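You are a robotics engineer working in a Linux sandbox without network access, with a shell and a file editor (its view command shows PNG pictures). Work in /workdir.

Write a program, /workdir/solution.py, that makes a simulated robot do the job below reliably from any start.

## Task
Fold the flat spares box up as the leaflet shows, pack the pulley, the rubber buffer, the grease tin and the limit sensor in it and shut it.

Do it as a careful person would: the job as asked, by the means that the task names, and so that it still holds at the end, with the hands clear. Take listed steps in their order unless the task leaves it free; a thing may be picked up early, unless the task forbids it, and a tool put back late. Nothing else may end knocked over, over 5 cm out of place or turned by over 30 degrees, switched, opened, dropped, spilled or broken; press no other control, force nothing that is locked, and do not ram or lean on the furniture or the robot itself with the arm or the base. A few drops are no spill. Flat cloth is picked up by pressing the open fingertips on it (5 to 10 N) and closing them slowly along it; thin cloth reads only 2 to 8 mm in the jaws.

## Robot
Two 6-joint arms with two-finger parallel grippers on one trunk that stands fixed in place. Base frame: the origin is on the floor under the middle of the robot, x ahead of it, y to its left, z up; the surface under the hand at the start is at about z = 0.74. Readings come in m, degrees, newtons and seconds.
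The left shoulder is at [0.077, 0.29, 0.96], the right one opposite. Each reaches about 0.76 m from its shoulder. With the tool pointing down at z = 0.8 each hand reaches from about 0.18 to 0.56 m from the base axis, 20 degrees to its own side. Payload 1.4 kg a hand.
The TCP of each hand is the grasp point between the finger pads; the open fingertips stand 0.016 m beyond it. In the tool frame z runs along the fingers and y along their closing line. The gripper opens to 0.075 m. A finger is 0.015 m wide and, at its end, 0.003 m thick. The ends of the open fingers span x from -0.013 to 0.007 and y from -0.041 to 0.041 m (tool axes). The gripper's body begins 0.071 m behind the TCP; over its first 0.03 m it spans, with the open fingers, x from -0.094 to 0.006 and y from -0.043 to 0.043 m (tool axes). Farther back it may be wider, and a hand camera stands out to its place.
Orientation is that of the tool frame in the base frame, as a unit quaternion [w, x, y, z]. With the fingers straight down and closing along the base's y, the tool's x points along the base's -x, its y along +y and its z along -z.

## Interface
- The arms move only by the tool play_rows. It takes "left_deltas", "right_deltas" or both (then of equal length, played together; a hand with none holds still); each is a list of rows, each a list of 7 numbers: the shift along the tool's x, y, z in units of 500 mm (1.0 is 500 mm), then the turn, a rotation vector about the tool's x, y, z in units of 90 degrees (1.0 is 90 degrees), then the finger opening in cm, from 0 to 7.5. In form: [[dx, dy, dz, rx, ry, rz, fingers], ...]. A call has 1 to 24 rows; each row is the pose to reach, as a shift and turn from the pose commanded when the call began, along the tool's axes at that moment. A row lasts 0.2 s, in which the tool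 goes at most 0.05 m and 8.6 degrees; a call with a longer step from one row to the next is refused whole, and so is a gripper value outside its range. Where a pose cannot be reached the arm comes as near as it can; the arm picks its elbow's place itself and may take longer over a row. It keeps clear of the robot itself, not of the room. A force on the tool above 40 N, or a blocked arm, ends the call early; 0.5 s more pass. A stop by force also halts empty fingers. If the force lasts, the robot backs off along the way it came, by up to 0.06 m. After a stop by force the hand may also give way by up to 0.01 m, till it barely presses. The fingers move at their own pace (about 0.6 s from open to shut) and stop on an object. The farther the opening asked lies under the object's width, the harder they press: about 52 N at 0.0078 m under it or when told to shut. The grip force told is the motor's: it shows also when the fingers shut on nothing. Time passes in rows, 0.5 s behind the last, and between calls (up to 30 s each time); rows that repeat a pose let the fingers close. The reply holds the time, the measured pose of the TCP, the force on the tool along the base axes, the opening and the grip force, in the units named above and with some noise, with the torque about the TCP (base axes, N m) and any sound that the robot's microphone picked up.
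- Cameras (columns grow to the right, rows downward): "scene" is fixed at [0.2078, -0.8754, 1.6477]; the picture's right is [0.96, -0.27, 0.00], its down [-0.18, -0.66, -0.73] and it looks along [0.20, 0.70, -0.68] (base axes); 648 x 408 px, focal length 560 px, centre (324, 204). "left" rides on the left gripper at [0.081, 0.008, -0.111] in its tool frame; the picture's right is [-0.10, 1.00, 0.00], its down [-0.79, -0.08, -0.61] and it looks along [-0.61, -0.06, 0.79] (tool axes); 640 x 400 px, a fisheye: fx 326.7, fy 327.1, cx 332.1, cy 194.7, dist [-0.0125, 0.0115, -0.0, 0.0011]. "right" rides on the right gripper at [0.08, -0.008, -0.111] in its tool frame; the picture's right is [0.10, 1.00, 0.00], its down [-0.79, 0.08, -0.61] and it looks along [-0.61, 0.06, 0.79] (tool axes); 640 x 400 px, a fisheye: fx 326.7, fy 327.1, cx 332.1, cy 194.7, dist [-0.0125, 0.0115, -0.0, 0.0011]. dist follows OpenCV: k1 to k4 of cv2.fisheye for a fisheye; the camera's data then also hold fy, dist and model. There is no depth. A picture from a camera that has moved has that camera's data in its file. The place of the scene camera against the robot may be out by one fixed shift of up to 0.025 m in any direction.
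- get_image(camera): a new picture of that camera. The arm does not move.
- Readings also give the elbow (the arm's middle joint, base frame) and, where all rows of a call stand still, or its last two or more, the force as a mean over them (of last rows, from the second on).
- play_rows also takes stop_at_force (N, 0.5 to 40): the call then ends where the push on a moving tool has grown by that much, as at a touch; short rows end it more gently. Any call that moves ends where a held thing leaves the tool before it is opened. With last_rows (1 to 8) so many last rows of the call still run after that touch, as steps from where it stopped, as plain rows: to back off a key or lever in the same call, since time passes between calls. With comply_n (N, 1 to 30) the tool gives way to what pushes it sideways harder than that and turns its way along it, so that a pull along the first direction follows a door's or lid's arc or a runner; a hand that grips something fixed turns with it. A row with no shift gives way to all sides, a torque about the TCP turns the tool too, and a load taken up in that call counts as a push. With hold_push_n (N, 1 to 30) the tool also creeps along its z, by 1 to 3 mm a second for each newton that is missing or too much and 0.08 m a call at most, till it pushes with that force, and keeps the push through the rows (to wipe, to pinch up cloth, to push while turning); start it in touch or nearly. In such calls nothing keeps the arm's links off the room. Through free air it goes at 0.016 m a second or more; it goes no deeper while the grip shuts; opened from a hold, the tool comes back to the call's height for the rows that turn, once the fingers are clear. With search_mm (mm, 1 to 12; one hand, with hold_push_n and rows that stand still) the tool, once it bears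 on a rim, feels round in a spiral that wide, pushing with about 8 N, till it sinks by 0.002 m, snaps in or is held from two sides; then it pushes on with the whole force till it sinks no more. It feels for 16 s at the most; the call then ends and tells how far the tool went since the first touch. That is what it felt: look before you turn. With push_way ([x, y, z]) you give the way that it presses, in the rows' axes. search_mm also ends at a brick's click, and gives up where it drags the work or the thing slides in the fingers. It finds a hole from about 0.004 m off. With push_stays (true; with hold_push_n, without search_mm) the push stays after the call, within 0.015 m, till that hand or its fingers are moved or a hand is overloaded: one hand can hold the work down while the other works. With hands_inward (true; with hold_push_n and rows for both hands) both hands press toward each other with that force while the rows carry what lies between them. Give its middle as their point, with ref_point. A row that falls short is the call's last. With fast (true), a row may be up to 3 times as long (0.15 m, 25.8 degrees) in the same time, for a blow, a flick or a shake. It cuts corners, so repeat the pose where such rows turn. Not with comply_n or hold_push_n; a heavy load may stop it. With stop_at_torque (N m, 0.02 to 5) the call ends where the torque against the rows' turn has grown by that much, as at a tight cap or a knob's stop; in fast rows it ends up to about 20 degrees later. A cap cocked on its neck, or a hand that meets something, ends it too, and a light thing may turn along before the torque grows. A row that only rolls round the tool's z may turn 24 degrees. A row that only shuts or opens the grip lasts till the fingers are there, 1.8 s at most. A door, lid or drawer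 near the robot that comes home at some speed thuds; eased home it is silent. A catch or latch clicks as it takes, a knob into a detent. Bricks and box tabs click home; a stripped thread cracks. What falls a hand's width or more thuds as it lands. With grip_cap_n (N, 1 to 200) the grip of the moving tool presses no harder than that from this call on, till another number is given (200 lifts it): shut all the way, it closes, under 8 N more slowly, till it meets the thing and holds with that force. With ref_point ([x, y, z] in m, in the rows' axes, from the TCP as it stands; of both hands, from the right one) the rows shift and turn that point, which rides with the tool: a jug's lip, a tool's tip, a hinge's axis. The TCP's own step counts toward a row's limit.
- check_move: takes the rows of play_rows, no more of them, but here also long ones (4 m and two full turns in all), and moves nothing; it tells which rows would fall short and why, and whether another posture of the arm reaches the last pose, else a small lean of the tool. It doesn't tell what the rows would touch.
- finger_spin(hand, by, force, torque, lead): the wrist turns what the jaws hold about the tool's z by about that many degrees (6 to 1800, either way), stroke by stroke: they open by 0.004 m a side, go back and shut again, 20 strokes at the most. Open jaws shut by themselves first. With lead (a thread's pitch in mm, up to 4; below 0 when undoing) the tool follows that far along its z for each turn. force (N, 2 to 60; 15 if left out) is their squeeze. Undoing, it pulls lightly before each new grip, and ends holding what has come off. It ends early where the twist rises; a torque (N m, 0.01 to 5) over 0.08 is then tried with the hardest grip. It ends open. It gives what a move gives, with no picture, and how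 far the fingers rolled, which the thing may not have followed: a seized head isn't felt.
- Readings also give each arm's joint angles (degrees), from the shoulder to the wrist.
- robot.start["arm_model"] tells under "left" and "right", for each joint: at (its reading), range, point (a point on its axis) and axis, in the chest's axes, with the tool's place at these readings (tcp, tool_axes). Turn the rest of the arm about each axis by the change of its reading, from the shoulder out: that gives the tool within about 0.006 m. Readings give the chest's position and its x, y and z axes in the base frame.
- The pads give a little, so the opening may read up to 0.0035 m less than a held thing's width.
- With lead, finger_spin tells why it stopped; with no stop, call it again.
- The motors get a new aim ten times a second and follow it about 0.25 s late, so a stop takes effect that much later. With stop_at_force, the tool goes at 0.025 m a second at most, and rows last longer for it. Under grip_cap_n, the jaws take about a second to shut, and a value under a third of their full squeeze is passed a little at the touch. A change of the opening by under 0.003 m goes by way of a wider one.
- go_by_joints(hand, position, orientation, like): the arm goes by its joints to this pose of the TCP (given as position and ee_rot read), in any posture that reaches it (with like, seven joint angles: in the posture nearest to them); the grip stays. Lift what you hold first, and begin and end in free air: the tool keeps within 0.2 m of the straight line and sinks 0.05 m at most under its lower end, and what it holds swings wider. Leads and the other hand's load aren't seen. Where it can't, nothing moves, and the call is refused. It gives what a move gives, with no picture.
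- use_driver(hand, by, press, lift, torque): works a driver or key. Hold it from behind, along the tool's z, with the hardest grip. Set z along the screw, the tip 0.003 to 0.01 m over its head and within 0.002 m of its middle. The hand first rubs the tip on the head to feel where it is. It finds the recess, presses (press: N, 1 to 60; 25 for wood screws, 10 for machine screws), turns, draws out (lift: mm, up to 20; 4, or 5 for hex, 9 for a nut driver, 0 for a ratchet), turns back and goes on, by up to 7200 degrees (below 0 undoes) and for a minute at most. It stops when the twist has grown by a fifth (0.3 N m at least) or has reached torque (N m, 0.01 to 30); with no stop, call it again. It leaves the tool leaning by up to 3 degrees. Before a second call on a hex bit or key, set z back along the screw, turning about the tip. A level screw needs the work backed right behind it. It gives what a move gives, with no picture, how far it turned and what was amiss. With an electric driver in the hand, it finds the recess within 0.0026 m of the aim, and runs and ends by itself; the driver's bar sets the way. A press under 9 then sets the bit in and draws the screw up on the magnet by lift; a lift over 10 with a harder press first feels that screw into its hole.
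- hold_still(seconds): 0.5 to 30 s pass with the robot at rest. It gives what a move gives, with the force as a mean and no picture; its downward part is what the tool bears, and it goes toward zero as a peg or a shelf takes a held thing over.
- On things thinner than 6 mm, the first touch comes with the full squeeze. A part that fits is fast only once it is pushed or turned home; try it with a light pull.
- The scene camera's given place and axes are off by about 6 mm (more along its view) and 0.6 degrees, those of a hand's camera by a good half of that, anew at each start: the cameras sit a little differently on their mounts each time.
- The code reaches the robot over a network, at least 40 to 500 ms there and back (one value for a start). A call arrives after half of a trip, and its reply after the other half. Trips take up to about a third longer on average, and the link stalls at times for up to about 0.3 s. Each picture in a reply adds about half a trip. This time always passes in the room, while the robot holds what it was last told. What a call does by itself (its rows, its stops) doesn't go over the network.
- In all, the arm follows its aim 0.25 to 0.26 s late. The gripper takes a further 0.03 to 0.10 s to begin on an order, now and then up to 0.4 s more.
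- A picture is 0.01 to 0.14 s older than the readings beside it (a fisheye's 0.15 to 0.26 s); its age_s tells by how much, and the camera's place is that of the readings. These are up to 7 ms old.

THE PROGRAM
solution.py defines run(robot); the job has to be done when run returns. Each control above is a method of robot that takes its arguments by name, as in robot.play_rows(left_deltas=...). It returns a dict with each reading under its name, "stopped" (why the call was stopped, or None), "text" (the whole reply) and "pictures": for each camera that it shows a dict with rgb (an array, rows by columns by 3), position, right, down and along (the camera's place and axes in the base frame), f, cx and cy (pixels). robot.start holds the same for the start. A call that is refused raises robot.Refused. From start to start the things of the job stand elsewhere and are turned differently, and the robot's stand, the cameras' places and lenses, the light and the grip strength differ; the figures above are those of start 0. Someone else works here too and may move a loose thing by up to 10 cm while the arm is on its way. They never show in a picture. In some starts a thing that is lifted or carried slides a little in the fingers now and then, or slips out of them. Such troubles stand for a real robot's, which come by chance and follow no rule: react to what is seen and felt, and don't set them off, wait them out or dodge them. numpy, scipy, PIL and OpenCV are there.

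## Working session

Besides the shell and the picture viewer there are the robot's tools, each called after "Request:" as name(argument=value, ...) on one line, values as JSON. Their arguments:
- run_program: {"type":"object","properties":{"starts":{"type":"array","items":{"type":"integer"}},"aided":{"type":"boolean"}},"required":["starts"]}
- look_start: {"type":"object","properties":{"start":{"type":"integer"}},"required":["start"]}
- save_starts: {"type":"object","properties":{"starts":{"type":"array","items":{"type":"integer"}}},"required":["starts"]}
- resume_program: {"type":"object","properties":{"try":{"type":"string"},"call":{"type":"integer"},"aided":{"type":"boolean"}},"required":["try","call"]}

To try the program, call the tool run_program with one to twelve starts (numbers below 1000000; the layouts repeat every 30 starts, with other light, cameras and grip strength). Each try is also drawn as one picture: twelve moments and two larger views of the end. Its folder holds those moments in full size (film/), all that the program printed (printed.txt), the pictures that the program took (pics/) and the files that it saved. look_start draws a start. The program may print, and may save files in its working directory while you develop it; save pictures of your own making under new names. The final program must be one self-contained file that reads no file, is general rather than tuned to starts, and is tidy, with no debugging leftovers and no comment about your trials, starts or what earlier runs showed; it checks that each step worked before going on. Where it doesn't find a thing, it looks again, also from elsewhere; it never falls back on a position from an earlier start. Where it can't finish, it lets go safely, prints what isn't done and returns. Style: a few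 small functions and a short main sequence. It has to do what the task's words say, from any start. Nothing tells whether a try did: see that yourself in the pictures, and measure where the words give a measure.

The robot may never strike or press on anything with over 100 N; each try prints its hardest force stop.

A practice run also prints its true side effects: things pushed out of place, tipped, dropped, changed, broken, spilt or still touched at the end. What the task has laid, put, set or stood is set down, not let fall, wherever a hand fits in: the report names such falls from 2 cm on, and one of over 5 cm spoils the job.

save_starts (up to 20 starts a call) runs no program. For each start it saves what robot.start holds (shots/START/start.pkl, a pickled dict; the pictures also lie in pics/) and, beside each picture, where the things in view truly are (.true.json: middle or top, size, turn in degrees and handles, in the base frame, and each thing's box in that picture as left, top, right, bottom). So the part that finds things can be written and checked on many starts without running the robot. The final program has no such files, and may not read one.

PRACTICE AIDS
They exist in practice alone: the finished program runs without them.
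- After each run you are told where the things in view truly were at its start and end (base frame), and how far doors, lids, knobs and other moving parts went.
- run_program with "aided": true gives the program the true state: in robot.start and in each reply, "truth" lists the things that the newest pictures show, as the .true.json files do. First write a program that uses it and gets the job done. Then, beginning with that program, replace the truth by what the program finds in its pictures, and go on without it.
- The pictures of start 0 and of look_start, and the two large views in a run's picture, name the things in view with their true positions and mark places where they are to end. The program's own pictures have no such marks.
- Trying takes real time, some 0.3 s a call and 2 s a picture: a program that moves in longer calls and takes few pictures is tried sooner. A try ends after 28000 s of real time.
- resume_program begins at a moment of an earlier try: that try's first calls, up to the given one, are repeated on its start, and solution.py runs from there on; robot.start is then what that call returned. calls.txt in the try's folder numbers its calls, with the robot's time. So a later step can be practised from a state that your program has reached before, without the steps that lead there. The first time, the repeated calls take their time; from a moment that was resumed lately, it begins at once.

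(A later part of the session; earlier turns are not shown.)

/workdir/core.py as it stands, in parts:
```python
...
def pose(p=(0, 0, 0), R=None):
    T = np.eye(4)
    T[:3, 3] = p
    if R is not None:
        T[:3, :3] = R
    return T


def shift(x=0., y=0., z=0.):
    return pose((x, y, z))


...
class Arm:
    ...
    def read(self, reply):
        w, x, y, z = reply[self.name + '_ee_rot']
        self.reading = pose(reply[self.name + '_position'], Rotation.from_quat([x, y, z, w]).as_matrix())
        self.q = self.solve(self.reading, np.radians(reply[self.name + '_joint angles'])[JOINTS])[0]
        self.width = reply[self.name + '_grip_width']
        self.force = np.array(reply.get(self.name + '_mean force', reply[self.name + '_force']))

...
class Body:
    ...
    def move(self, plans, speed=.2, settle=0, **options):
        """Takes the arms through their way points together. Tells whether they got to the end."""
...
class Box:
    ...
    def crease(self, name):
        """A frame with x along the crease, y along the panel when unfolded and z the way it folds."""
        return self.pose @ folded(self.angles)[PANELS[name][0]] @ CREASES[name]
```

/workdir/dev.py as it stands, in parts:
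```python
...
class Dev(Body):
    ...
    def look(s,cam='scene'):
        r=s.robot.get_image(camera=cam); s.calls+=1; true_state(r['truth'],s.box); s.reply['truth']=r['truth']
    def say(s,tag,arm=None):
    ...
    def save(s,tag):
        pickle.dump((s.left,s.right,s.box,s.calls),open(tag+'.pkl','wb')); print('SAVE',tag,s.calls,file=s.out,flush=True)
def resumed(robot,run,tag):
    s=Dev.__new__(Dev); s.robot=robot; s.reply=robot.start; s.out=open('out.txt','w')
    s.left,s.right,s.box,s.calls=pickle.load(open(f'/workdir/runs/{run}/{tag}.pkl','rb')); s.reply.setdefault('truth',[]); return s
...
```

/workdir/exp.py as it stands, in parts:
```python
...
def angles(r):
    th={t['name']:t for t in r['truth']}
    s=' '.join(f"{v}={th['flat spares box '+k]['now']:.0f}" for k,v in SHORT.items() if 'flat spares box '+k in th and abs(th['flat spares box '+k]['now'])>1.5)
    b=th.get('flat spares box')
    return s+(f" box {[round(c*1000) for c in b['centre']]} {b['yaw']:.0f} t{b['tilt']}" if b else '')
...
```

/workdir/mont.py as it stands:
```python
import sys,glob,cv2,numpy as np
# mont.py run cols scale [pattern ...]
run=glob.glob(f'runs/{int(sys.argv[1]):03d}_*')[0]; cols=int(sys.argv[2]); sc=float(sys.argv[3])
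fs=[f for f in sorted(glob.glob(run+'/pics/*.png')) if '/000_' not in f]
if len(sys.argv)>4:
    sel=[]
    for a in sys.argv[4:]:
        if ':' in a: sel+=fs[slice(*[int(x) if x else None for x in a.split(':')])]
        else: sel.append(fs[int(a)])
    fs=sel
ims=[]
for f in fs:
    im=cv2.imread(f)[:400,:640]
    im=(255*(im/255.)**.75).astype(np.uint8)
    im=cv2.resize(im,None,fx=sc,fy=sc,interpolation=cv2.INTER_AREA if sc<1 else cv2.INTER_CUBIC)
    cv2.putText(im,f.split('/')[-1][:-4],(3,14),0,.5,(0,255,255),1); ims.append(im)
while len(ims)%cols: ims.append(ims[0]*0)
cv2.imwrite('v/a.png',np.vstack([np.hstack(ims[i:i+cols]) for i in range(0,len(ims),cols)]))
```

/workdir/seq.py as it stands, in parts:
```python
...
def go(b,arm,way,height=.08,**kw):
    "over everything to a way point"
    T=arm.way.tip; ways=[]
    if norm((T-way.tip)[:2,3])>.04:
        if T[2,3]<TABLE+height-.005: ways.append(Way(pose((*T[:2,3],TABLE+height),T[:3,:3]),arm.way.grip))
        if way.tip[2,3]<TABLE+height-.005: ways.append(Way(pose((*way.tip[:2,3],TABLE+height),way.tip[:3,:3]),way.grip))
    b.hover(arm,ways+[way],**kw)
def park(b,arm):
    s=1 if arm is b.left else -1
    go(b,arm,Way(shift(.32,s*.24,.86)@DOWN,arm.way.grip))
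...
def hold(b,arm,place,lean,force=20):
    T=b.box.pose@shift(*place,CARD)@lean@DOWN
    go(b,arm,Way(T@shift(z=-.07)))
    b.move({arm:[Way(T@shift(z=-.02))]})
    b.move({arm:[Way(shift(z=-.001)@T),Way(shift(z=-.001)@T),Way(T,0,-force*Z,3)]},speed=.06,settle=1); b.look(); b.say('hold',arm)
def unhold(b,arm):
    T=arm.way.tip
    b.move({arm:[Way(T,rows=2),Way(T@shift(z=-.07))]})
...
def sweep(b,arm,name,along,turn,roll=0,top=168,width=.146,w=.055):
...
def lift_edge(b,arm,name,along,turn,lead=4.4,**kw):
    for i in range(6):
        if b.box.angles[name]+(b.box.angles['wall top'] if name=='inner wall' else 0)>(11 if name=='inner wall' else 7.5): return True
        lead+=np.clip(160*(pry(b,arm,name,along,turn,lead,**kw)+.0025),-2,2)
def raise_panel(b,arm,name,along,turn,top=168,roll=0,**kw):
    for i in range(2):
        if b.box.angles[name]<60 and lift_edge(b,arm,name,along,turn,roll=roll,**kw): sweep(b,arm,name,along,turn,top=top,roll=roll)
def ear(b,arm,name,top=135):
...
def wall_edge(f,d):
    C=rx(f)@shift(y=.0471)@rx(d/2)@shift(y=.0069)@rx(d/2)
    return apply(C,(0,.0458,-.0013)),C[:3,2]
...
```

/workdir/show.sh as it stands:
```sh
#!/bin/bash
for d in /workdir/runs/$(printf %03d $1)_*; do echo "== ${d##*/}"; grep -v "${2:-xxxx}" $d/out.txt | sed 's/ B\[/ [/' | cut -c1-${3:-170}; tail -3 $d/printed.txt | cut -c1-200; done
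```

View /workdir/v/a.png

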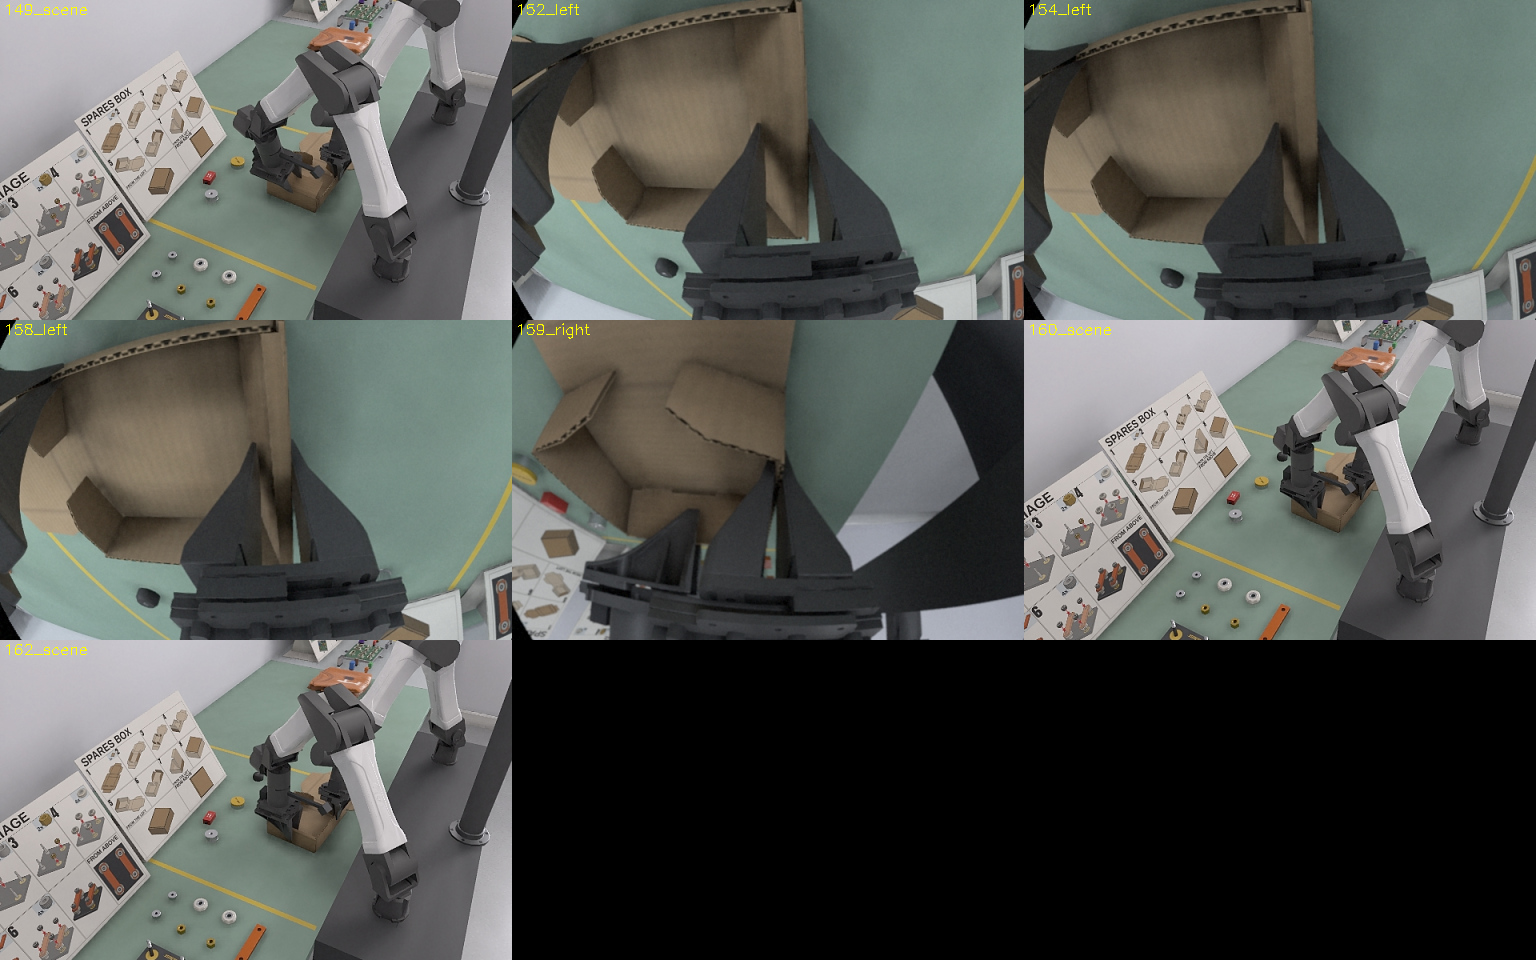

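```bash
cd /workdir && cat > solution.py <<'E'
import sys; sys.path.insert(0,'/workdir')
from seq import *
@guarded
def run(robot):
    b=resumed(robot,'026_start26','held'); arm=b.left; angles=dict(b.box.angles); b.look()
    H=b.box.crease('front wall')
    def way(f,d,lean,w=None,back=0,dz=0,push=1,rows=1):
        E,n=wall_edge(f,d); s=max(f+d,75)
        A=E-.011*np.array([0,cos(s),sin(s)])+np.array([0,np.interp(f+d,[120,180],[.003,0])+back,dz])
        if w is None: w=(.0013-A[1])/cos(lean)
        F=n*np.interp(f+d,[50,80,120,160,200,230],[0,1.2,1.5,2.8,2.8,0])*push
        return Way(H@pose(A)@rx(-lean)@shift(y=w/2)@DOWN,w,H[:3,:3]@F,rows)
    def low(w,z,rows=1,press=0): return Way(H@shift(0,.0013-w/2,z-.0013)@DOWN,w,-press*Z,rows)
    b.move({arm:[way(90,d,l,rows=2) for d,l in ((95,21),(105,18),(120,13))]},speed=.06,settle=1); b.say('120',arm)
    b.move({arm:[way(90,d,l,rows=2) for d,l in ((135,7),)]+[low(.034,.012,2),low(.034,.003,2)]},speed=.06,settle=1); b.say('down',arm); b.look('left')
    k=low(.011,.003)
    b.move({arm:[k._replace(rows=4),k._replace(grip=0)]},settle=2,grip_cap_n=30); b.say('pinch',arm); b.look('left')
    b.move({arm:[k._replace(grip=0)]},settle=6,grip_cap_n=200); b.say('pinch',arm); b.look('left'); b.look('right'); b.look()
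    b.move({arm:[k._replace(grip=0.03)]},settle=2); b.look(); b.say('open',arm)
E
```

```text
(no output)
```

Request:
resume_program(try="026_start26", call=115, aided=true)

```text
start 26: the program ran to its end; ended at 239 s after 12 calls; force stops 0; side effects: spares box right side is still touched; picture: runs/028_start26/film.png
truly, at the start (base frame, m): flat spares box middle [0.351, 0.028, 0.741], turned 170.0 degrees; pulley middle [0.55, 0.185, 0.749], turned 179.0 degrees; flat spares box inside top [0.351, 0.027, 0.743], turned 170.0 degrees; rubber buffer middle [0.567, -0.119, 0.749], turned -114.0 degrees; grease tin middle [0.558, 0.03, 0.749], turned -34.0 degrees; limit sensor middle [0.595, 0.126, 0.748], turned 98.0 degrees; flat spares box back wall middle [0.333, -0.07, 0.741], turned to -0.0 degrees (shut 90.0, open 0.0); flat spares box lid middle [0.316, -0.164, 0.741], turned to 0.0 degrees (shut 90.0, open 0.0); flat spares box right lid wing middle [0.232, -0.152, 0.741], turned to 0.0 degrees (shut 90.0, open 0.0); flat spares box right back ear middle [0.24, -0.053, 0.741], turned to 0.0 degrees (shut 90.0, open 0.0); flat spares box left lid wing middle [0.399, -0.182, 0.741], turned to 0.0 degrees (shut 90.0, open 0.0); flat spares box left back ear middle [0.427, -0.086, 0.741], turned to 0.0 degrees (shut 90.0, open 0.0); flat spares box inner wall middle [0.378, 0.18, 0.741], turned to 0.0 degrees (shut 90.0, open 0.0); flat spares box wall top middle [0.373, 0.154, 0.741], turned to -0.0 degrees (shut 90.0, open 0.0); flat spares box right front ear middle [0.276, 0.146, 0.741], turned to -0.0 degrees (shut 90.0, open 0.0); flat spares box lid flap middle [0.3, -0.253, 0.741], turned to 0.0 degrees (shut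 90.0, open 0.0)
truly, at the end (base frame, m): flat spares box middle [0.347, 0.028, 0.742], turned 174.0 degrees; pulley middle [0.55, 0.185, 0.749], turned 179.0 degrees; flat spares box inside top [0.347, 0.027, 0.743], turned 174.0 degrees; rubber buffer middle [0.567, -0.119, 0.749], turned -114.0 degrees; grease tin middle [0.558, 0.03, 0.749], turned -34.0 degrees; limit sensor middle [0.595, 0.126, 0.748], turned 98.0 degrees; flat spares box front wall middle [0.354, 0.105, 0.765], turned to 89.6 degrees (shut 90.0, open 0.0); flat spares box inner wall middle [0.354, 0.098, 0.767], turned to 104.3 degrees (shut 90.0, open 0.0); flat spares box wall top middle [0.354, 0.101, 0.79], turned to 74.5 degrees (shut 90.0, open 0.0); flat spares box right front ear middle [0.312, 0.105, 0.764], turned to 89.6 degrees (shut 90.0, open 0.0); flat spares box right back ear middle [0.293, -0.05, 0.765], turned to 69.1 degrees (shut 90.0, open 0.0); flat spares box left front ear middle [0.397, 0.097, 0.766], turned to 89.6 degrees (shut 90.0, open 0.0); flat spares box right side middle [0.276, 0.035, 0.765], turned to 91.4 degrees (shut 90.0, open 0.0); flat spares box back wall middle [0.337, -0.072, 0.742], turned to -0.0 degrees (shut 90.0, open 0.0); flat spares box left side middle [0.419, 0.021, 0.765], turned to 88.5 degrees (shut 90.0, open 0.0); flat spares box left back ear middle [0.386, -0.057, 0.766], turned to 71.6 degrees (shut 90.0, open 0.0)
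truly, parts that move: flat spares box back wall turns from 90 (shut) to 0 (open) degrees: -0 at the start, -0 to 0.1 on the way, -0 at the end; flat spares box lid turns from 90 (shut) to 0 (open) degrees: 0 at the start, 0 to 0 on the way, 0 at the end; flat spares box right lid wing turns from 90 (shut) to 0 (open) degrees: 0 at the start, 0 to 0.2 on the way, 0.2 at the end; flat spares box right back ear turns from 90 (shut) to 0 (open) degrees: 0 at the start, 0 to 69.1 on the way, 69.1 at the end; flat spares box left lid wing turns from 90 (shut) to 0 (open) degrees: 0 at the start, 0 to 0 on the way, 0 at the end; flat spares box left back ear turns from 90 (shut) to 0 (open) degrees: 0 at the start, 0 to 71.6 on the way, 71.6 at the end; flat spares box inner wall turns from 90 (shut) to 0 (open) degrees: 0 at the start, 0 to 106.5 on the way, 104.3 at the end; flat spares box wall top turns from 90 (shut) to 0 (open) degrees: -0 at the start, -0 to 97.3 on the way, 74.5 at the end
```

```bash
cd /workdir && ./show.sh 28; python3 mont.py 28 3 0.8
```

```text
== 028_start26
117 120 [-2.5 59.3 32.7] w38.9 g1 F[-5.5 2.3 4.7] FS=87 NS=91 FFE=94 NFE=90 FBE=72 NBE=69 front=90 top=69 inner=42 [347.0 27.6] -5.9 
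118 down [-1.8 60.5 6.3] w33.9 g1 F[-1.3 1.1 5.2] FS=90 NS=91 FFE=90 NFE=90 FBE=72 NBE=69 front=89 top=97 inner=50 [346.9 27.5] -6.0 
120 pinch [-1.4 73.0 3.6] w8.7 g35 F[3.8 -2.1 1.7] FS=88 NS=92 FFE=90 NFE=90 FBE=72 NBE=69 front=90 top=74 inner=106 [346.4 27.9] -5.5 
122 pinch [-1.5 73.0 3.5] w8.7 g34 F[0.0 0.2 1.3] FS=88 NS=92 FFE=90 NFE=90 FBE=72 NBE=69 front=90 top=74 inner=106 [346.4 27.9] -5.5 
127 open [-0.7 72.7 3.0] w29.6 g0 F[1.8 -1.0 0.6] FS=88 NS=91 FFE=90 NFE=90 FBE=72 NBE=69 front=90 top=74 inner=104 [346.8 28.1] -5.6 
```

View /workdir/v/a.png

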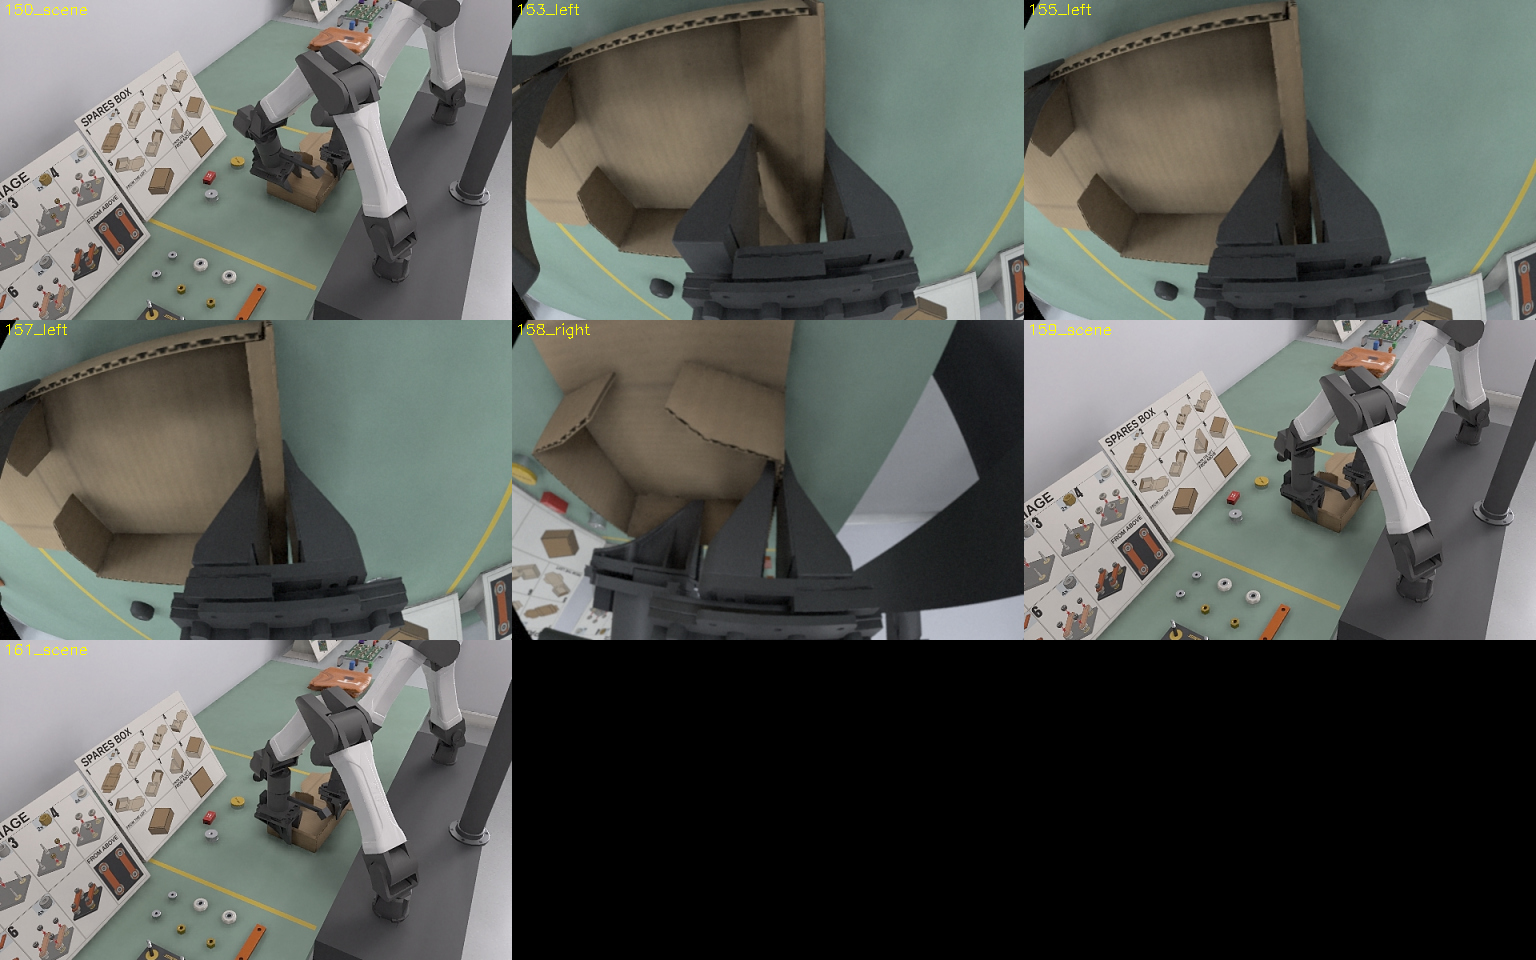

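```bash
cd /workdir && python3 - <<'E'
s=open('solution.py').read()
i=s.index("    b.move({arm:[k._replace(grip=0)]},settle=6")
s=s[:i]+'''    b.move({arm:[k._replace(grip=0.03,rows=2),low(.03,.075)]},grip_cap_n=200); b.look(); b.say('open',arm)
    T=b.box.pose@shift(0,.072,.051)@rz(-90)@DOWN
    go(b,arm,Way(shift(z=.02)@T)); b.save('pinched')
    for f in (5,10,15,22,30):
        b.move({arm:[Way(T,0,-f*Z,2)]},speed=.06,settle=1); b.say(f'press {f}',arm)
    b.move({arm:[Way(T,rows=2),Way(shift(z=.03)@T)]}); b.look('left'); b.look(); b.say('off')
    def way(out,z,w,press=0): return Way(b.box.pose@shift(-(.0715+out),-.05,z)@ry(2)@rx(22)@rz(90)@DOWN,w,-press*Z)
    b.move({b.right:[way(.003,.022,.04)._replace(rows=2),way(.003,.075,.04)]}); b.look(); b.say('free'); b.save('wall')
    b.look('right')
'''
open('solution.py','w').write(s)
E
```

```text
(no output)
```

Request:
resume_program(try="026_start26", call=115, aided=true)

```text
start 26: the program ran to its end; ended at 251 s after 20 calls; force stops 0; side effects: none; picture: runs/029_start26/film.png
truly, at the start (base frame, m): flat spares box middle [0.351, 0.028, 0.741], turned 170.0 degrees; pulley middle [0.55, 0.185, 0.749], turned 179.0 degrees; flat spares box inside top [0.351, 0.027, 0.743], turned 170.0 degrees; rubber buffer middle [0.567, -0.119, 0.749], turned -114.0 degrees; grease tin middle [0.558, 0.03, 0.749], turned -34.0 degrees; limit sensor middle [0.595, 0.126, 0.748], turned 98.0 degrees; flat spares box back wall middle [0.333, -0.07, 0.741], turned to -0.0 degrees (shut 90.0, open 0.0); flat spares box lid middle [0.316, -0.164, 0.741], turned to 0.0 degrees (shut 90.0, open 0.0); flat spares box right lid wing middle [0.232, -0.152, 0.741], turned to 0.0 degrees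 (shut 90.0, open 0.0); flat spares box right back ear middle [0.24, -0.053, 0.741], turned to 0.0 degrees (shut 90.0, open 0.0); flat spares box left lid wing middle [0.399, -0.182, 0.741], turned to 0.0 degrees (shut 90.0, open 0.0); flat spares box left back ear middle [0.427, -0.086, 0.741], turned to 0.0 degrees (shut 90.0, open 0.0); flat spares box inner wall middle [0.378, 0.18, 0.741], turned to 0.0 degrees (shut 90.0, open 0.0); flat spares box wall top middle [0.373, 0.154, 0.741], turned to -0.0 degrees (shut 90.0, open 0.0); flat spares box right front ear middle [0.276, 0.146, 0.741], turned to -0.0 degrees (shut 90.0, open 0.0); flat spares box lid flap middle [0.3, -0.253, 0.741], turned to 0.0 degrees (shut 90.0, open 0.0)
truly, at the end (base frame, m): flat spares box middle [0.345, 0.024, 0.742], turned 174.0 degrees; pulley middle [0.55, 0.185, 0.749], turned 179.0 degrees; flat spares box inside top [0.345, 0.022, 0.743], turned 174.0 degrees; rubber buffer middle [0.567, -0.119, 0.749], turned -114.0 degrees; grease tin middle [0.558, 0.03, 0.749], turned -34.0 degrees; limit sensor middle [0.595, 0.126, 0.748], turned 98.0 degrees; flat spares box wall top middle [0.353, 0.097, 0.789], turned to 78.7 degrees (shut 90.0, open 0.0); flat spares box right back ear middle [0.29, -0.054, 0.764], turned to 69.1 degrees (shut 90.0, open 0.0); flat spares box inner wall middle [0.352, 0.093, 0.767], turned to 100.3 degrees (shut 90.0, open 0.0); flat spares box front wall middle [0.353, 0.1, 0.765], turned to 89.5 degrees (shut 90.0, open 0.0); flat spares box right side middle [0.274, 0.031, 0.765], turned to 91.6 degrees (shut 90.0, open 0.0); flat spares box left front ear middle [0.395, 0.092, 0.766], turned to 89.6 degrees (shut 90.0, open 0.0); flat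 spares box back wall middle [0.334, -0.076, 0.742], turned to -0.0 degrees (shut 90.0, open 0.0); flat spares box left side middle [0.416, 0.016, 0.765], turned to 88.6 degrees (shut 90.0, open 0.0); flat spares box left back ear middle [0.383, -0.063, 0.766], turned to 71.5 degrees (shut 90.0, open 0.0); flat spares box right lid wing middle [0.239, -0.165, 0.742], turned to 0.2 degrees (shut 90.0, open 0.0)
truly, parts that move: flat spares box back wall turns from 90 (shut) to 0 (open) degrees: -0 at the start, -0 to 0.4 on the way, -0 at the end; flat spares box lid turns from 90 (shut) to 0 (open) degrees: 0 at the start, 0 to 0 on the way, 0 at the end; flat spares box right lid wing turns from 90 (shut) to 0 (open) degrees: 0 at the start, 0 to 0.2 on the way, 0.2 at the end; flat spares box right back ear turns from 90 (shut) to 0 (open) degrees: 0 at the start, 0 to 69.1 on the way, 69.1 at the end; flat spares box left lid wing turns from 90 (shut) to 0 (open) degrees: 0 at the start, 0 to 0 on the way, 0 at the end; flat spares box left back ear turns from 90 (shut) to 0 (open) degrees: 0 at the start, 0 to 71.6 on the way, 71.5 at the end; flat spares box inner wall turns from 90 (shut) to 0 (open) degrees: 0 at the start, 0 to 106.5 on the way, 100.3 at the end; flat spares box wall top turns from 90 (shut) to 0 (open) degrees: -0 at the start, -0 to 97.3 on the way, 78.7 at the end
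```

```bash
cd /workdir && ./show.sh 29; python3 mont.py 29 3 0.8 -5:
```

```text
== 029_start26
117 120 [-2.5 59.3 32.7] w38.9 g1 F[-5.5 2.3 4.7] FS=87 NS=91 FFE=94 NFE=90 FBE=72 NBE=69 front=90 top=69 inner=42 [347.0 27.6] -5.9 
118 down [-1.8 60.5 6.3] w33.9 g1 F[-1.3 1.1 5.2] FS=90 NS=91 FFE=90 NFE=90 FBE=72 NBE=69 front=89 top=97 inner=50 [346.9 27.5] -6.0 
120 pinch [-1.4 73.0 3.6] w8.7 g35 F[3.8 -2.1 1.7] FS=88 NS=92 FFE=90 NFE=90 FBE=72 NBE=69 front=90 top=74 inner=106 [346.4 27.9] -5.5 
123 open [6.5 61.7 70.7] w29.6 g0 F[0.9 0.1 -2.8] FS=88 NS=91 FFE=90 NFE=90 FBE=72 NBE=69 front=90 top=76 inner=103 [346.7 27.5] -5.8 
SAVE pinched 124
125 press 5 [-6.1 70.0 56.7] w0.0 g40 F[5.8 5.5 25.2] FS=88 NS=91 FFE=90 NFE=90 FBE=72 NBE=69 front=90 top=76 inner=102 [346.3 27.1] -5.6 
126 press 10 [-7.4 68.6 54.6] w0.0 g40 F[4.8 8.5 26.0] FS=88 NS=91 FFE=90 NFE=90 FBE=72 NBE=69 front=90 top=77 inner=102 [346.2 26.9] -5.7 
127 press 15 [-9.6 68.8 51.6] w0.0 g40 F[7.8 8.2 28.1] FS=88 NS=91 FFE=90 NFE=90 FBE=72 NBE=69 front=90 top=77 inner=102 [346.0 26.4] -5.9 
128 press 22 [-11.1 66.9 47.4] w0.0 g40 F[9.5 9.9 28.4] FS=88 NS=91 FFE=90 NFE=90 FBE=72 NBE=69 front=90 top=77 inner=102 [345.5 25.9] -5.8 
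129 press 30 [-12.4 66.1 42.6] w0.0 g40 F[10.2 11.1 30.3] FS=89 NS=92 FFE=90 NFE=90 FBE=72 NBE=69 front=90 top=78 inner=101 [342.6 22.3] -5.8 
132 off  FS=89 NS=92 FFE=90 NFE=90 FBE=72 NBE=69 front=90 top=79 inner=100 [344.8 23.4] -6.1 
134 free  FS=89 NS=92 FFE=90 NFE=90 FBE=72 NBE=69 front=90 top=79 inner=100 [344.9 23.5] -6.0 
SAVE wall 134
```

View /workdir/runs/029_start26/film.png

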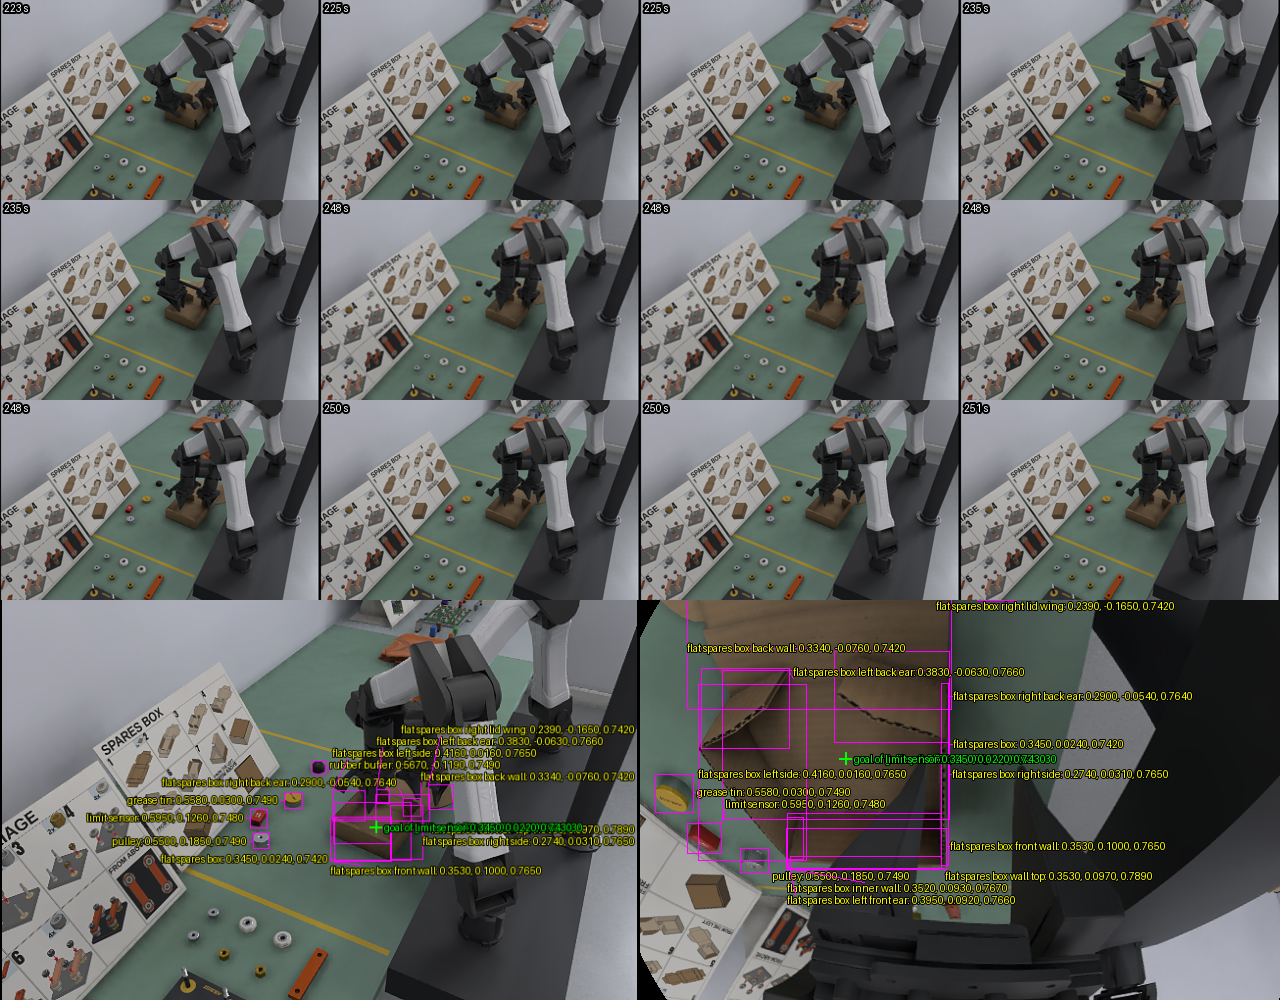

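```bash
cd /workdir && cat > solution.py <<'E'
import sys; sys.path.insert(0,'/workdir')
from seq import *
@guarded
def run(robot):
    b=resumed(robot,'029_start26','wall'); arm=b.left; b.look()
    park(b,b.right); b.look()
    T=b.box.pose@shift(0,.070,.051)@rz(-90)@DOWN
    go(b,arm,Way(shift(z=.02)@T))
    for f in (3,6,10,15,22):
        b.move({arm:[Way(T,0,-f*Z,2)]},speed=.06,settle=1); b.say(f'press {f}',arm)
    b.move({arm:[Way(T,rows=2),Way(shift(z=.03)@T)]}); b.look('left'); b.look(); b.say('off')
    park(b,b.left); b.look(); b.save('wall'); b.say('end')
    print(b.reply['truth'],file=open('truth.txt','w'))
E
```

```text
(no output)
```

Request:
resume_program(try="029_start26", call=134, aided=true)

```text
start 26: the program ran to its end; ended at 267 s after 15 calls; force stops 1, the hardest at 40 N; side effects: none; picture: runs/030_start26/film.png
truly, at the start (base frame, m): flat spares box middle [0.351, 0.028, 0.741], turned 170.0 degrees; pulley middle [0.55, 0.185, 0.749], turned 179.0 degrees; flat spares box inside top [0.351, 0.027, 0.743], turned 170.0 degrees; rubber buffer middle [0.567, -0.119, 0.749], turned -114.0 degrees; grease tin middle [0.558, 0.03, 0.749], turned -34.0 degrees; limit sensor middle [0.595, 0.126, 0.748], turned 98.0 degrees; flat spares box back wall middle [0.333, -0.07, 0.741], turned to -0.0 degrees (shut 90.0, open 0.0); flat spares box lid middle [0.316, -0.164, 0.741], turned to 0.0 degrees (shut 90.0, open 0.0); flat spares box right lid wing middle [0.232, -0.152, 0.741], turned to 0.0 degrees (shut 90.0, open 0.0); flat spares box right back ear middle [0.24, -0.053, 0.741], turned to 0.0 degrees (shut 90.0, open 0.0); flat spares box left lid wing middle [0.399, -0.182, 0.741], turned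 to 0.0 degrees (shut 90.0, open 0.0); flat spares box left back ear middle [0.427, -0.086, 0.741], turned to 0.0 degrees (shut 90.0, open 0.0); flat spares box inner wall middle [0.378, 0.18, 0.741], turned to 0.0 degrees (shut 90.0, open 0.0); flat spares box wall top middle [0.373, 0.154, 0.741], turned to -0.0 degrees (shut 90.0, open 0.0); flat spares box right front ear middle [0.276, 0.146, 0.741], turned to -0.0 degrees (shut 90.0, open 0.0); flat spares box lid flap middle [0.3, -0.253, 0.741], turned to 0.0 degrees (shut 90.0, open 0.0)
truly, at the end (base frame, m): flat spares box middle [0.345, 0.024, 0.742], turned 174.0 degrees; pulley middle [0.55, 0.185, 0.749], turned 179.0 degrees; flat spares box inside top [0.345, 0.022, 0.743], turned 174.0 degrees; rubber buffer middle [0.567, -0.119, 0.749], turned -114.0 degrees; grease tin middle [0.558, 0.03, 0.749], turned -34.0 degrees; limit sensor middle [0.595, 0.126, 0.748], turned 98.0 degrees; flat spares box right back ear middle [0.29, -0.054, 0.764], turned to 69.1 degrees (shut 90.0, open 0.0); flat spares box right side middle [0.274, 0.031, 0.765], turned to 91.6 degrees (shut 90.0, open 0.0); flat spares box back wall middle [0.334, -0.076, 0.742], turned to -0.0 degrees (shut 90.0, open 0.0); flat spares box right lid wing middle [0.239, -0.165, 0.742], turned to 0.2 degrees (shut 90.0, open 0.0); flat spares box left back ear middle [0.383, -0.063, 0.766], turned to 71.5 degrees (shut 90.0, open 0.0); flat spares box wall top middle [0.353, 0.097, 0.789], turned to 78.7 degrees (shut 90.0, open 0.0); flat spares box lid middle [0.324, -0.171, 0.741], turned to 0.0 degrees (shut 90.0, open 0.0); flat spares box front wall middle [0.353, 0.1, 0.765], turned to 89.5 degrees (shut 90.0, open 0.0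); flat spares box inner wall middle [0.352, 0.093, 0.767], turned to 100.3 degrees (shut 90.0, open 0.0); flat spares box left front ear middle [0.395, 0.092, 0.766], turned to 89.6 degrees (shut 90.0, open 0.0)
truly, parts that move: flat spares box back wall turns from 90 (shut) to 0 (open) degrees: -0 at the start, -0 to 0.4 on the way, -0 at the end; flat spares box lid turns from 90 (shut) to 0 (open) degrees: 0 at the start, 0 to 0 on the way, 0 at the end; flat spares box right lid wing turns from 90 (shut) to 0 (open) degrees: 0 at the start, 0 to 0.2 on the way, 0.2 at the end; flat spares box right back ear turns from 90 (shut) to 0 (open) degrees: 0 at the start, 0 to 69.1 on the way, 69.1 at the end; flat spares box left lid wing turns from 90 (shut) to 0 (open) degrees: 0 at the start, 0 to 0 on the way, 0 at the end; flat spares box left back ear turns from 90 (shut) to 0 (open) degrees: 0 at the start, 0 to 71.6 on the way, 71.5 at the end; flat spares box inner wall turns from 90 (shut) to 0 (open) degrees: 0 at the start, 0 to 106.5 on the way, 100.3 at the end; flat spares box wall top turns from 90 (shut) to 0 (open) degrees: -0 at the start, -0 to 97.3 on the way, 78.7 at the end
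```

```bash
cd /workdir && ./show.sh 30; python3 mont.py 30 2 1 -3:; cut -c1-1500 runs/030*/truth.txt
```

```text
== 030_start26
   ! 136 stopped in row 3 (right hand): the force on the tool passed its limit at 40 N (the readings are from after the stop) (hand on the other arm); the commanded pose 
139 press 3 [-11.0 25.4 61.5] w0.0 g40 F[-0.6 1.9 18.5] FS=89 NS=92 FFE=90 NFE=90 NBE=69 front=90 top=79 inner=100 [344.8 23.5] -6.0 
140 press 6 [-12.1 23.1 59.4] w0.0 g40 F[-1.3 3.1 18.4] FS=89 NS=92 FFE=90 NFE=90 NBE=69 front=90 top=79 inner=100 [344.8 23.5] -6.0 
141 press 10 [-13.7 20.7 57.4] w0.0 g41 F[-1.1 1.5 19.2] FS=89 NS=92 FFE=90 NFE=90 NBE=69 front=90 top=79 inner=100 [344.8 23.5] -6.0 
142 press 15 [-16.0 17.6 54.6] w0.0 g40 F[1.1 2.3 20.5] FS=89 NS=92 FFE=90 NFE=90 NBE=69 front=90 top=79 inner=100 [344.8 23.5] -6.0 
143 press 22 [-19.4 13.0 51.3] w0.0 g40 F[1.8 2.8 21.4] FS=89 NS=92 FFE=90 NFE=90 FBE=72 NBE=69 front=90 top=79 inner=100 [344.8 23.6] -6.0 
146 off  FS=89 NS=92 FFE=90 NFE=90 NBE=69 front=90 top=79 inner=100 [344.8 23.5] -6.0 
SAVE wall 148
148 end  NS=92 NFE=90 FBE=72 NBE=69 front=90 top=79 inner=100 [344.9 23.5] -6.1 
[{'name': 'flat spares box', 'centre': [0.345, 0.024, 0.742], 'size': [0.143, 0.153, 0.003], 'yaw': 174.0, 'tilt': 0, 'foot_top_z': [0.74, 0.743]}, {'name': 'pulley', 'centre': [0.55, 0.185, 0.749], 'size': [0.034, 0.034, 0.018], 'yaw': 179.0, 'tilt': 0, 'foot_top_z': [0.74, 0.758]}, {'name': 'flat spares box inside', 'top': [0.345, 0.022, 0.743], 'size': [0.116, 0.116], 'yaw': 174.0}, {'name': 'rubber buffer', 'centre': [0.567, -0.119, 0.749], 'size': [0.034, 0.034, 0.018], 'yaw': -114.0, 'tilt': 0, 'foot_top_z': [0.74, 0.758]}, {'name': 'grease tin', 'centre': [0.558, 0.03, 0.749], 'size': [0.041, 0.041, 0.018], 'yaw': -34.0, 'tilt':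 0, 'foot_top_z': [0.74, 0.758]}, {'name': 'limit sensor', 'centre': [0.595, 0.126, 0.748], 'size': [0.044, 0.022, 0.017], 'yaw': 98.0, 'tilt': 0, 'foot_top_z': [0.74, 0.757]}, {'name': 'flat spares box right back ear', 'centre': [0.29, -0.054, 0.764], 'handles': [[0.308, -0.063, 0.76]], 'moves': 'turns', 'axis': [0.03, 0.0, 1.0], 'pivot': [0.267, -0.042, 0.766], 'now': 69.1, 'shut_open': [90.0, 0.0]}, {'name': 'flat spares box right side', 'centre': [0.274, 0.031, 0.765], 'moves': 'turns', 'axis': [0.11, 0.99, 0.0], 'pivot': [0.274, 0.031, 0.742], 'now': 91.6, 'shut_open': [90.0, 0.0]}, {'name': 'flat spares box back wall', 'centre': [0.334, -0.076, 0.742], 'moves': 'turns', 'axis': [-0.99, 0.11, 0.0], 'pivot': [0.337, -0.053, 0.742], 'now': -0.0, 'shut_open': [90.0, 0.0]}, {'name': 'flat spares box right lid wing', 'centre': [0.239, -0.165, 0.
```

```bash
cd /workdir && cat > solution.py <<'E'
import sys; sys.path.insert(0,'/workdir')
from seq import *
@guarded
def run(robot):
    b=resumed(robot,'029_start26','wall'); arm=b.left
    b.move({arm:[Way(shift(0,.08,.03)@arm.way.tip)]})
    park(b,b.left); park(b,b.right); b.look()
    T=b.box.pose@shift(0,.070,.051)@rz(-90)@DOWN
    go(b,arm,Way(shift(z=.02)@T))
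    for f in (3,6,10,15,22):
        b.move({arm:[Way(T,0,-f*Z,2)]},speed=.06,settle=1); b.say(f'press {f}',arm)
    b.move({arm:[Way(T,rows=2),Way(shift(z=.03)@T)]}); b.look('left'); b.look(); b.say('off')
    park(b,b.left); b.look(); b.save('wall'); b.say('end')
E
```

```text
(no output)
```

Request:
resume_program(try="029_start26", call=134, aided=true)

```text
start 26: the program ran to its end; ended at 275 s after 15 calls; force stops 0; side effects: none; picture: runs/031_start26/film.png
truly, at the start (base frame, m): flat spares box middle [0.351, 0.028, 0.741], turned 170.0 degrees; pulley middle [0.55, 0.185, 0.749], turned 179.0 degrees; flat spares box inside top [0.351, 0.027, 0.743], turned 170.0 degrees; rubber buffer middle [0.567, -0.119, 0.749], turned -114.0 degrees; grease tin middle [0.558, 0.03, 0.749], turned -34.0 degrees; limit sensor middle [0.595, 0.126, 0.748], turned 98.0 degrees; flat spares box back wall middle [0.333, -0.07, 0.741], turned to -0.0 degrees (shut 90.0, open 0.0); flat spares box lid middle [0.316, -0.164, 0.741], turned to 0.0 degrees (shut 90.0, open 0.0); flat spares box right lid wing middle [0.232, -0.152, 0.741], turned to 0.0 degrees (shut 90.0, open 0.0); flat spares box right back ear middle [0.24, -0.053, 0.741], turned to 0.0 degrees (shut 90.0, open 0.0); flat spares box left lid wing middle [0.399, -0.182, 0.741], turned to 0.0 degrees (shut 90.0, open 0.0); flat spares box left back ear middle [0.427, -0.086, 0.741], turned to 0.0 degrees (shut 90.0, open 0.0); flat spares box inner wall middle [0.378, 0.18, 0.741], turned to 0.0 degrees (shut 90.0, open 0.0); flat spares box wall top middle [0.373, 0.154, 0.741], turned to -0.0 degrees (shut 90.0, open 0.0); flat spares box right front ear middle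 [0.276, 0.146, 0.741], turned to -0.0 degrees (shut 90.0, open 0.0); flat spares box lid flap middle [0.3, -0.253, 0.741], turned to 0.0 degrees (shut 90.0, open 0.0)
truly, at the end (base frame, m): flat spares box middle [0.345, 0.024, 0.742], turned 174.0 degrees; pulley middle [0.55, 0.185, 0.749], turned 179.0 degrees; flat spares box inside top [0.345, 0.022, 0.743], turned 174.0 degrees; rubber buffer middle [0.567, -0.119, 0.749], turned -114.0 degrees; grease tin middle [0.558, 0.03, 0.749], turned -34.0 degrees; limit sensor middle [0.595, 0.126, 0.748], turned 98.0 degrees; flat spares box lid flap middle [0.314, -0.26, 0.742], turned to 0.0 degrees (shut 90.0, open 0.0); flat spares box lid middle [0.324, -0.171, 0.741], turned to 0.0 degrees (shut 90.0, open 0.0); flat spares box wall top middle [0.353, 0.097, 0.789], turned to 89.7 degrees (shut 90.0, open 0.0); flat spares box left lid wing middle [0.408, -0.183, 0.742], turned to 0.1 degrees (shut 90.0, open 0.0); flat spares box right lid wing middle [0.239, -0.164, 0.742], turned to 0.2 degrees (shut 90.0, open 0.0); flat spares box right front ear middle [0.311, 0.101, 0.765], turned to 89.6 degrees (shut 90.0, open 0.0); flat spares box front wall middle [0.353, 0.1, 0.765], turned to 89.4 degrees (shut 90.0, open 0.0); flat spares box inner wall middle [0.352, 0.093, 0.765], turned to 89.4 degrees (shut 90.0, open 0.0); flat spares box left front ear middle [0.395, 0.092, 0.765], turned to 89.6 degrees (shut 90.0, open 0.0); white guide roller middle [0.375, 0.39, 0.746], turned -90.0 degrees
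truly, parts that move: flat spares box back wall turns from 90 (shut) to 0 (open) degrees: -0 at the start, -0 to -0 on the way, -0 at the end; flat spares box lid turns from 90 (shut) to 0 (open) degrees: 0 at the start, 0 to 0 on the way, 0 at the end; flat spares box right lid wing turns from 90 (shut) to 0 (open) degrees: 0 at the start, 0 to 0.2 on the way, 0.2 at the end; flat spares box right back ear turns from 90 (shut) to 0 (open) degrees: 0 at the start, 0 to 69.1 on the way, 69.1 at the end; flat spares box left lid wing turns from 90 (shut) to 0 (open) degrees: 0 at the start, 0 to 0.1 on the way, 0.1 at the end; flat spares box left back ear turns from 90 (shut) to 0 (open) degrees: 0 at the start, 0 to 71.5 on the way, 71.5 at the end; flat spares box inner wall turns from 90 (shut) to 0 (open) degrees: 0 at the start, 0 to 100.3 on the way, 89.4 at the end; flat spares box wall top turns from 90 (shut) to 0 (open) degrees: -0 at the start, -0 to 89.7 on the way, 89.7 at the end
```

```bash
cd /workdir && ./show.sh 31; python3 mont.py 31 3 .8 -3:
```

```text
== 031_start26
140 press 3 [-2.5 69.8 49.0] w0.0 g40 F[-1.3 1.4 2.5] FS=89 NS=92 FFE=90 NFE=90 NBE=69 front=90 top=79 inner=100 [344.8 23.6] -6.1 
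   ! 141 heard: click, click
141 press 6 [-2.8 69.3 48.1] w0.0 g40 F[-3.5 4.2 4.9] FS=89 NS=91 FFE=90 NFE=90 NBE=69 front=90 top=81 inner=98 [344.8 23.6] -6.1 
142 press 10 [-3.2 69.2 47.7] w0.0 g41 F[2.0 -1.7 11.1] FS=89 NS=91 FFE=90 NFE=90 NBE=69 front=90 top=81 inner=98 [344.8 23.6] -6.1 
143 press 15 [-3.7 69.7 46.8] w0.0 g40 F[0.9 -0.3 15.2] FS=89 NS=91 FFE=90 NFE=90 NBE=69 front=90 top=82 inner=97 [344.8 23.6] -6.1 
144 press 22 [-3.8 69.9 45.4] w0.0 g40 F[-0.5 -0.2 22.2] FS=89 NS=91 FFE=90 NFE=90 NBE=69 front=90 top=90 inner=90 [344.8 23.6] -6.1 
147 off  FS=89 NS=91 FFE=90 NFE=90 front=89 top=90 inner=89 [344.8 23.6] -6.2 
SAVE wall 149
149 end  FFE=90 NFE=90 front=89 top=90 inner=89 [344.8 23.6] -6.2 
```

```bash
cd /workdir && cat > solution.py <<'E'
import sys; sys.path.insert(0,'/workdir')
from seq import *
@guarded
def run(robot):
    b=resumed(robot,'031_start26','wall'); b.look()
    hold(b,b.left,(0,-.14),rx(-20),20)
    raise_panel(b,b.right,'far wing',.03,180,roll=14,top=165,width=.13,w=.05) 
    raise_panel(b,b.right,'near wing',-.03,0,roll=-14,top=165,width=.13,w=.05)
    b.save('wings')
    raise_panel(b,b.right,'flap',0,180,top=165,width=.125,w=.05)
    b.save('flap')
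    unhold(b,b.left); park(b,b.left); b.look('right'); b.look(); b.say('end'); b.save('end')
E
python3 - <<'E'
s=open('/workdir/seq.py').read()
s=s.replace("""def raise_panel(b,arm,name,along,turn,top=168,roll=0,**kw):
    for i in range(2):
        if b.box.angles[name]<60 and lift_edge(b,arm,name,along,turn,roll=roll,**kw): sweep(b,arm,name,along,turn,top=top,roll=roll)""","""def raise_panel(b,arm,name,along,turn,top=168,roll=0,width=.146,w=.055,**kw):
    for i in range(2):
        if b.box.angles[name]<60 and lift_edge(b,arm,name,along,turn,roll=roll,**kw): sweep(b,arm,name,along,turn,top=top,roll=roll,width=width,w=w)""")
open('/workdir/seq.py','w').write(s)
E
```

```text
(no output)
```

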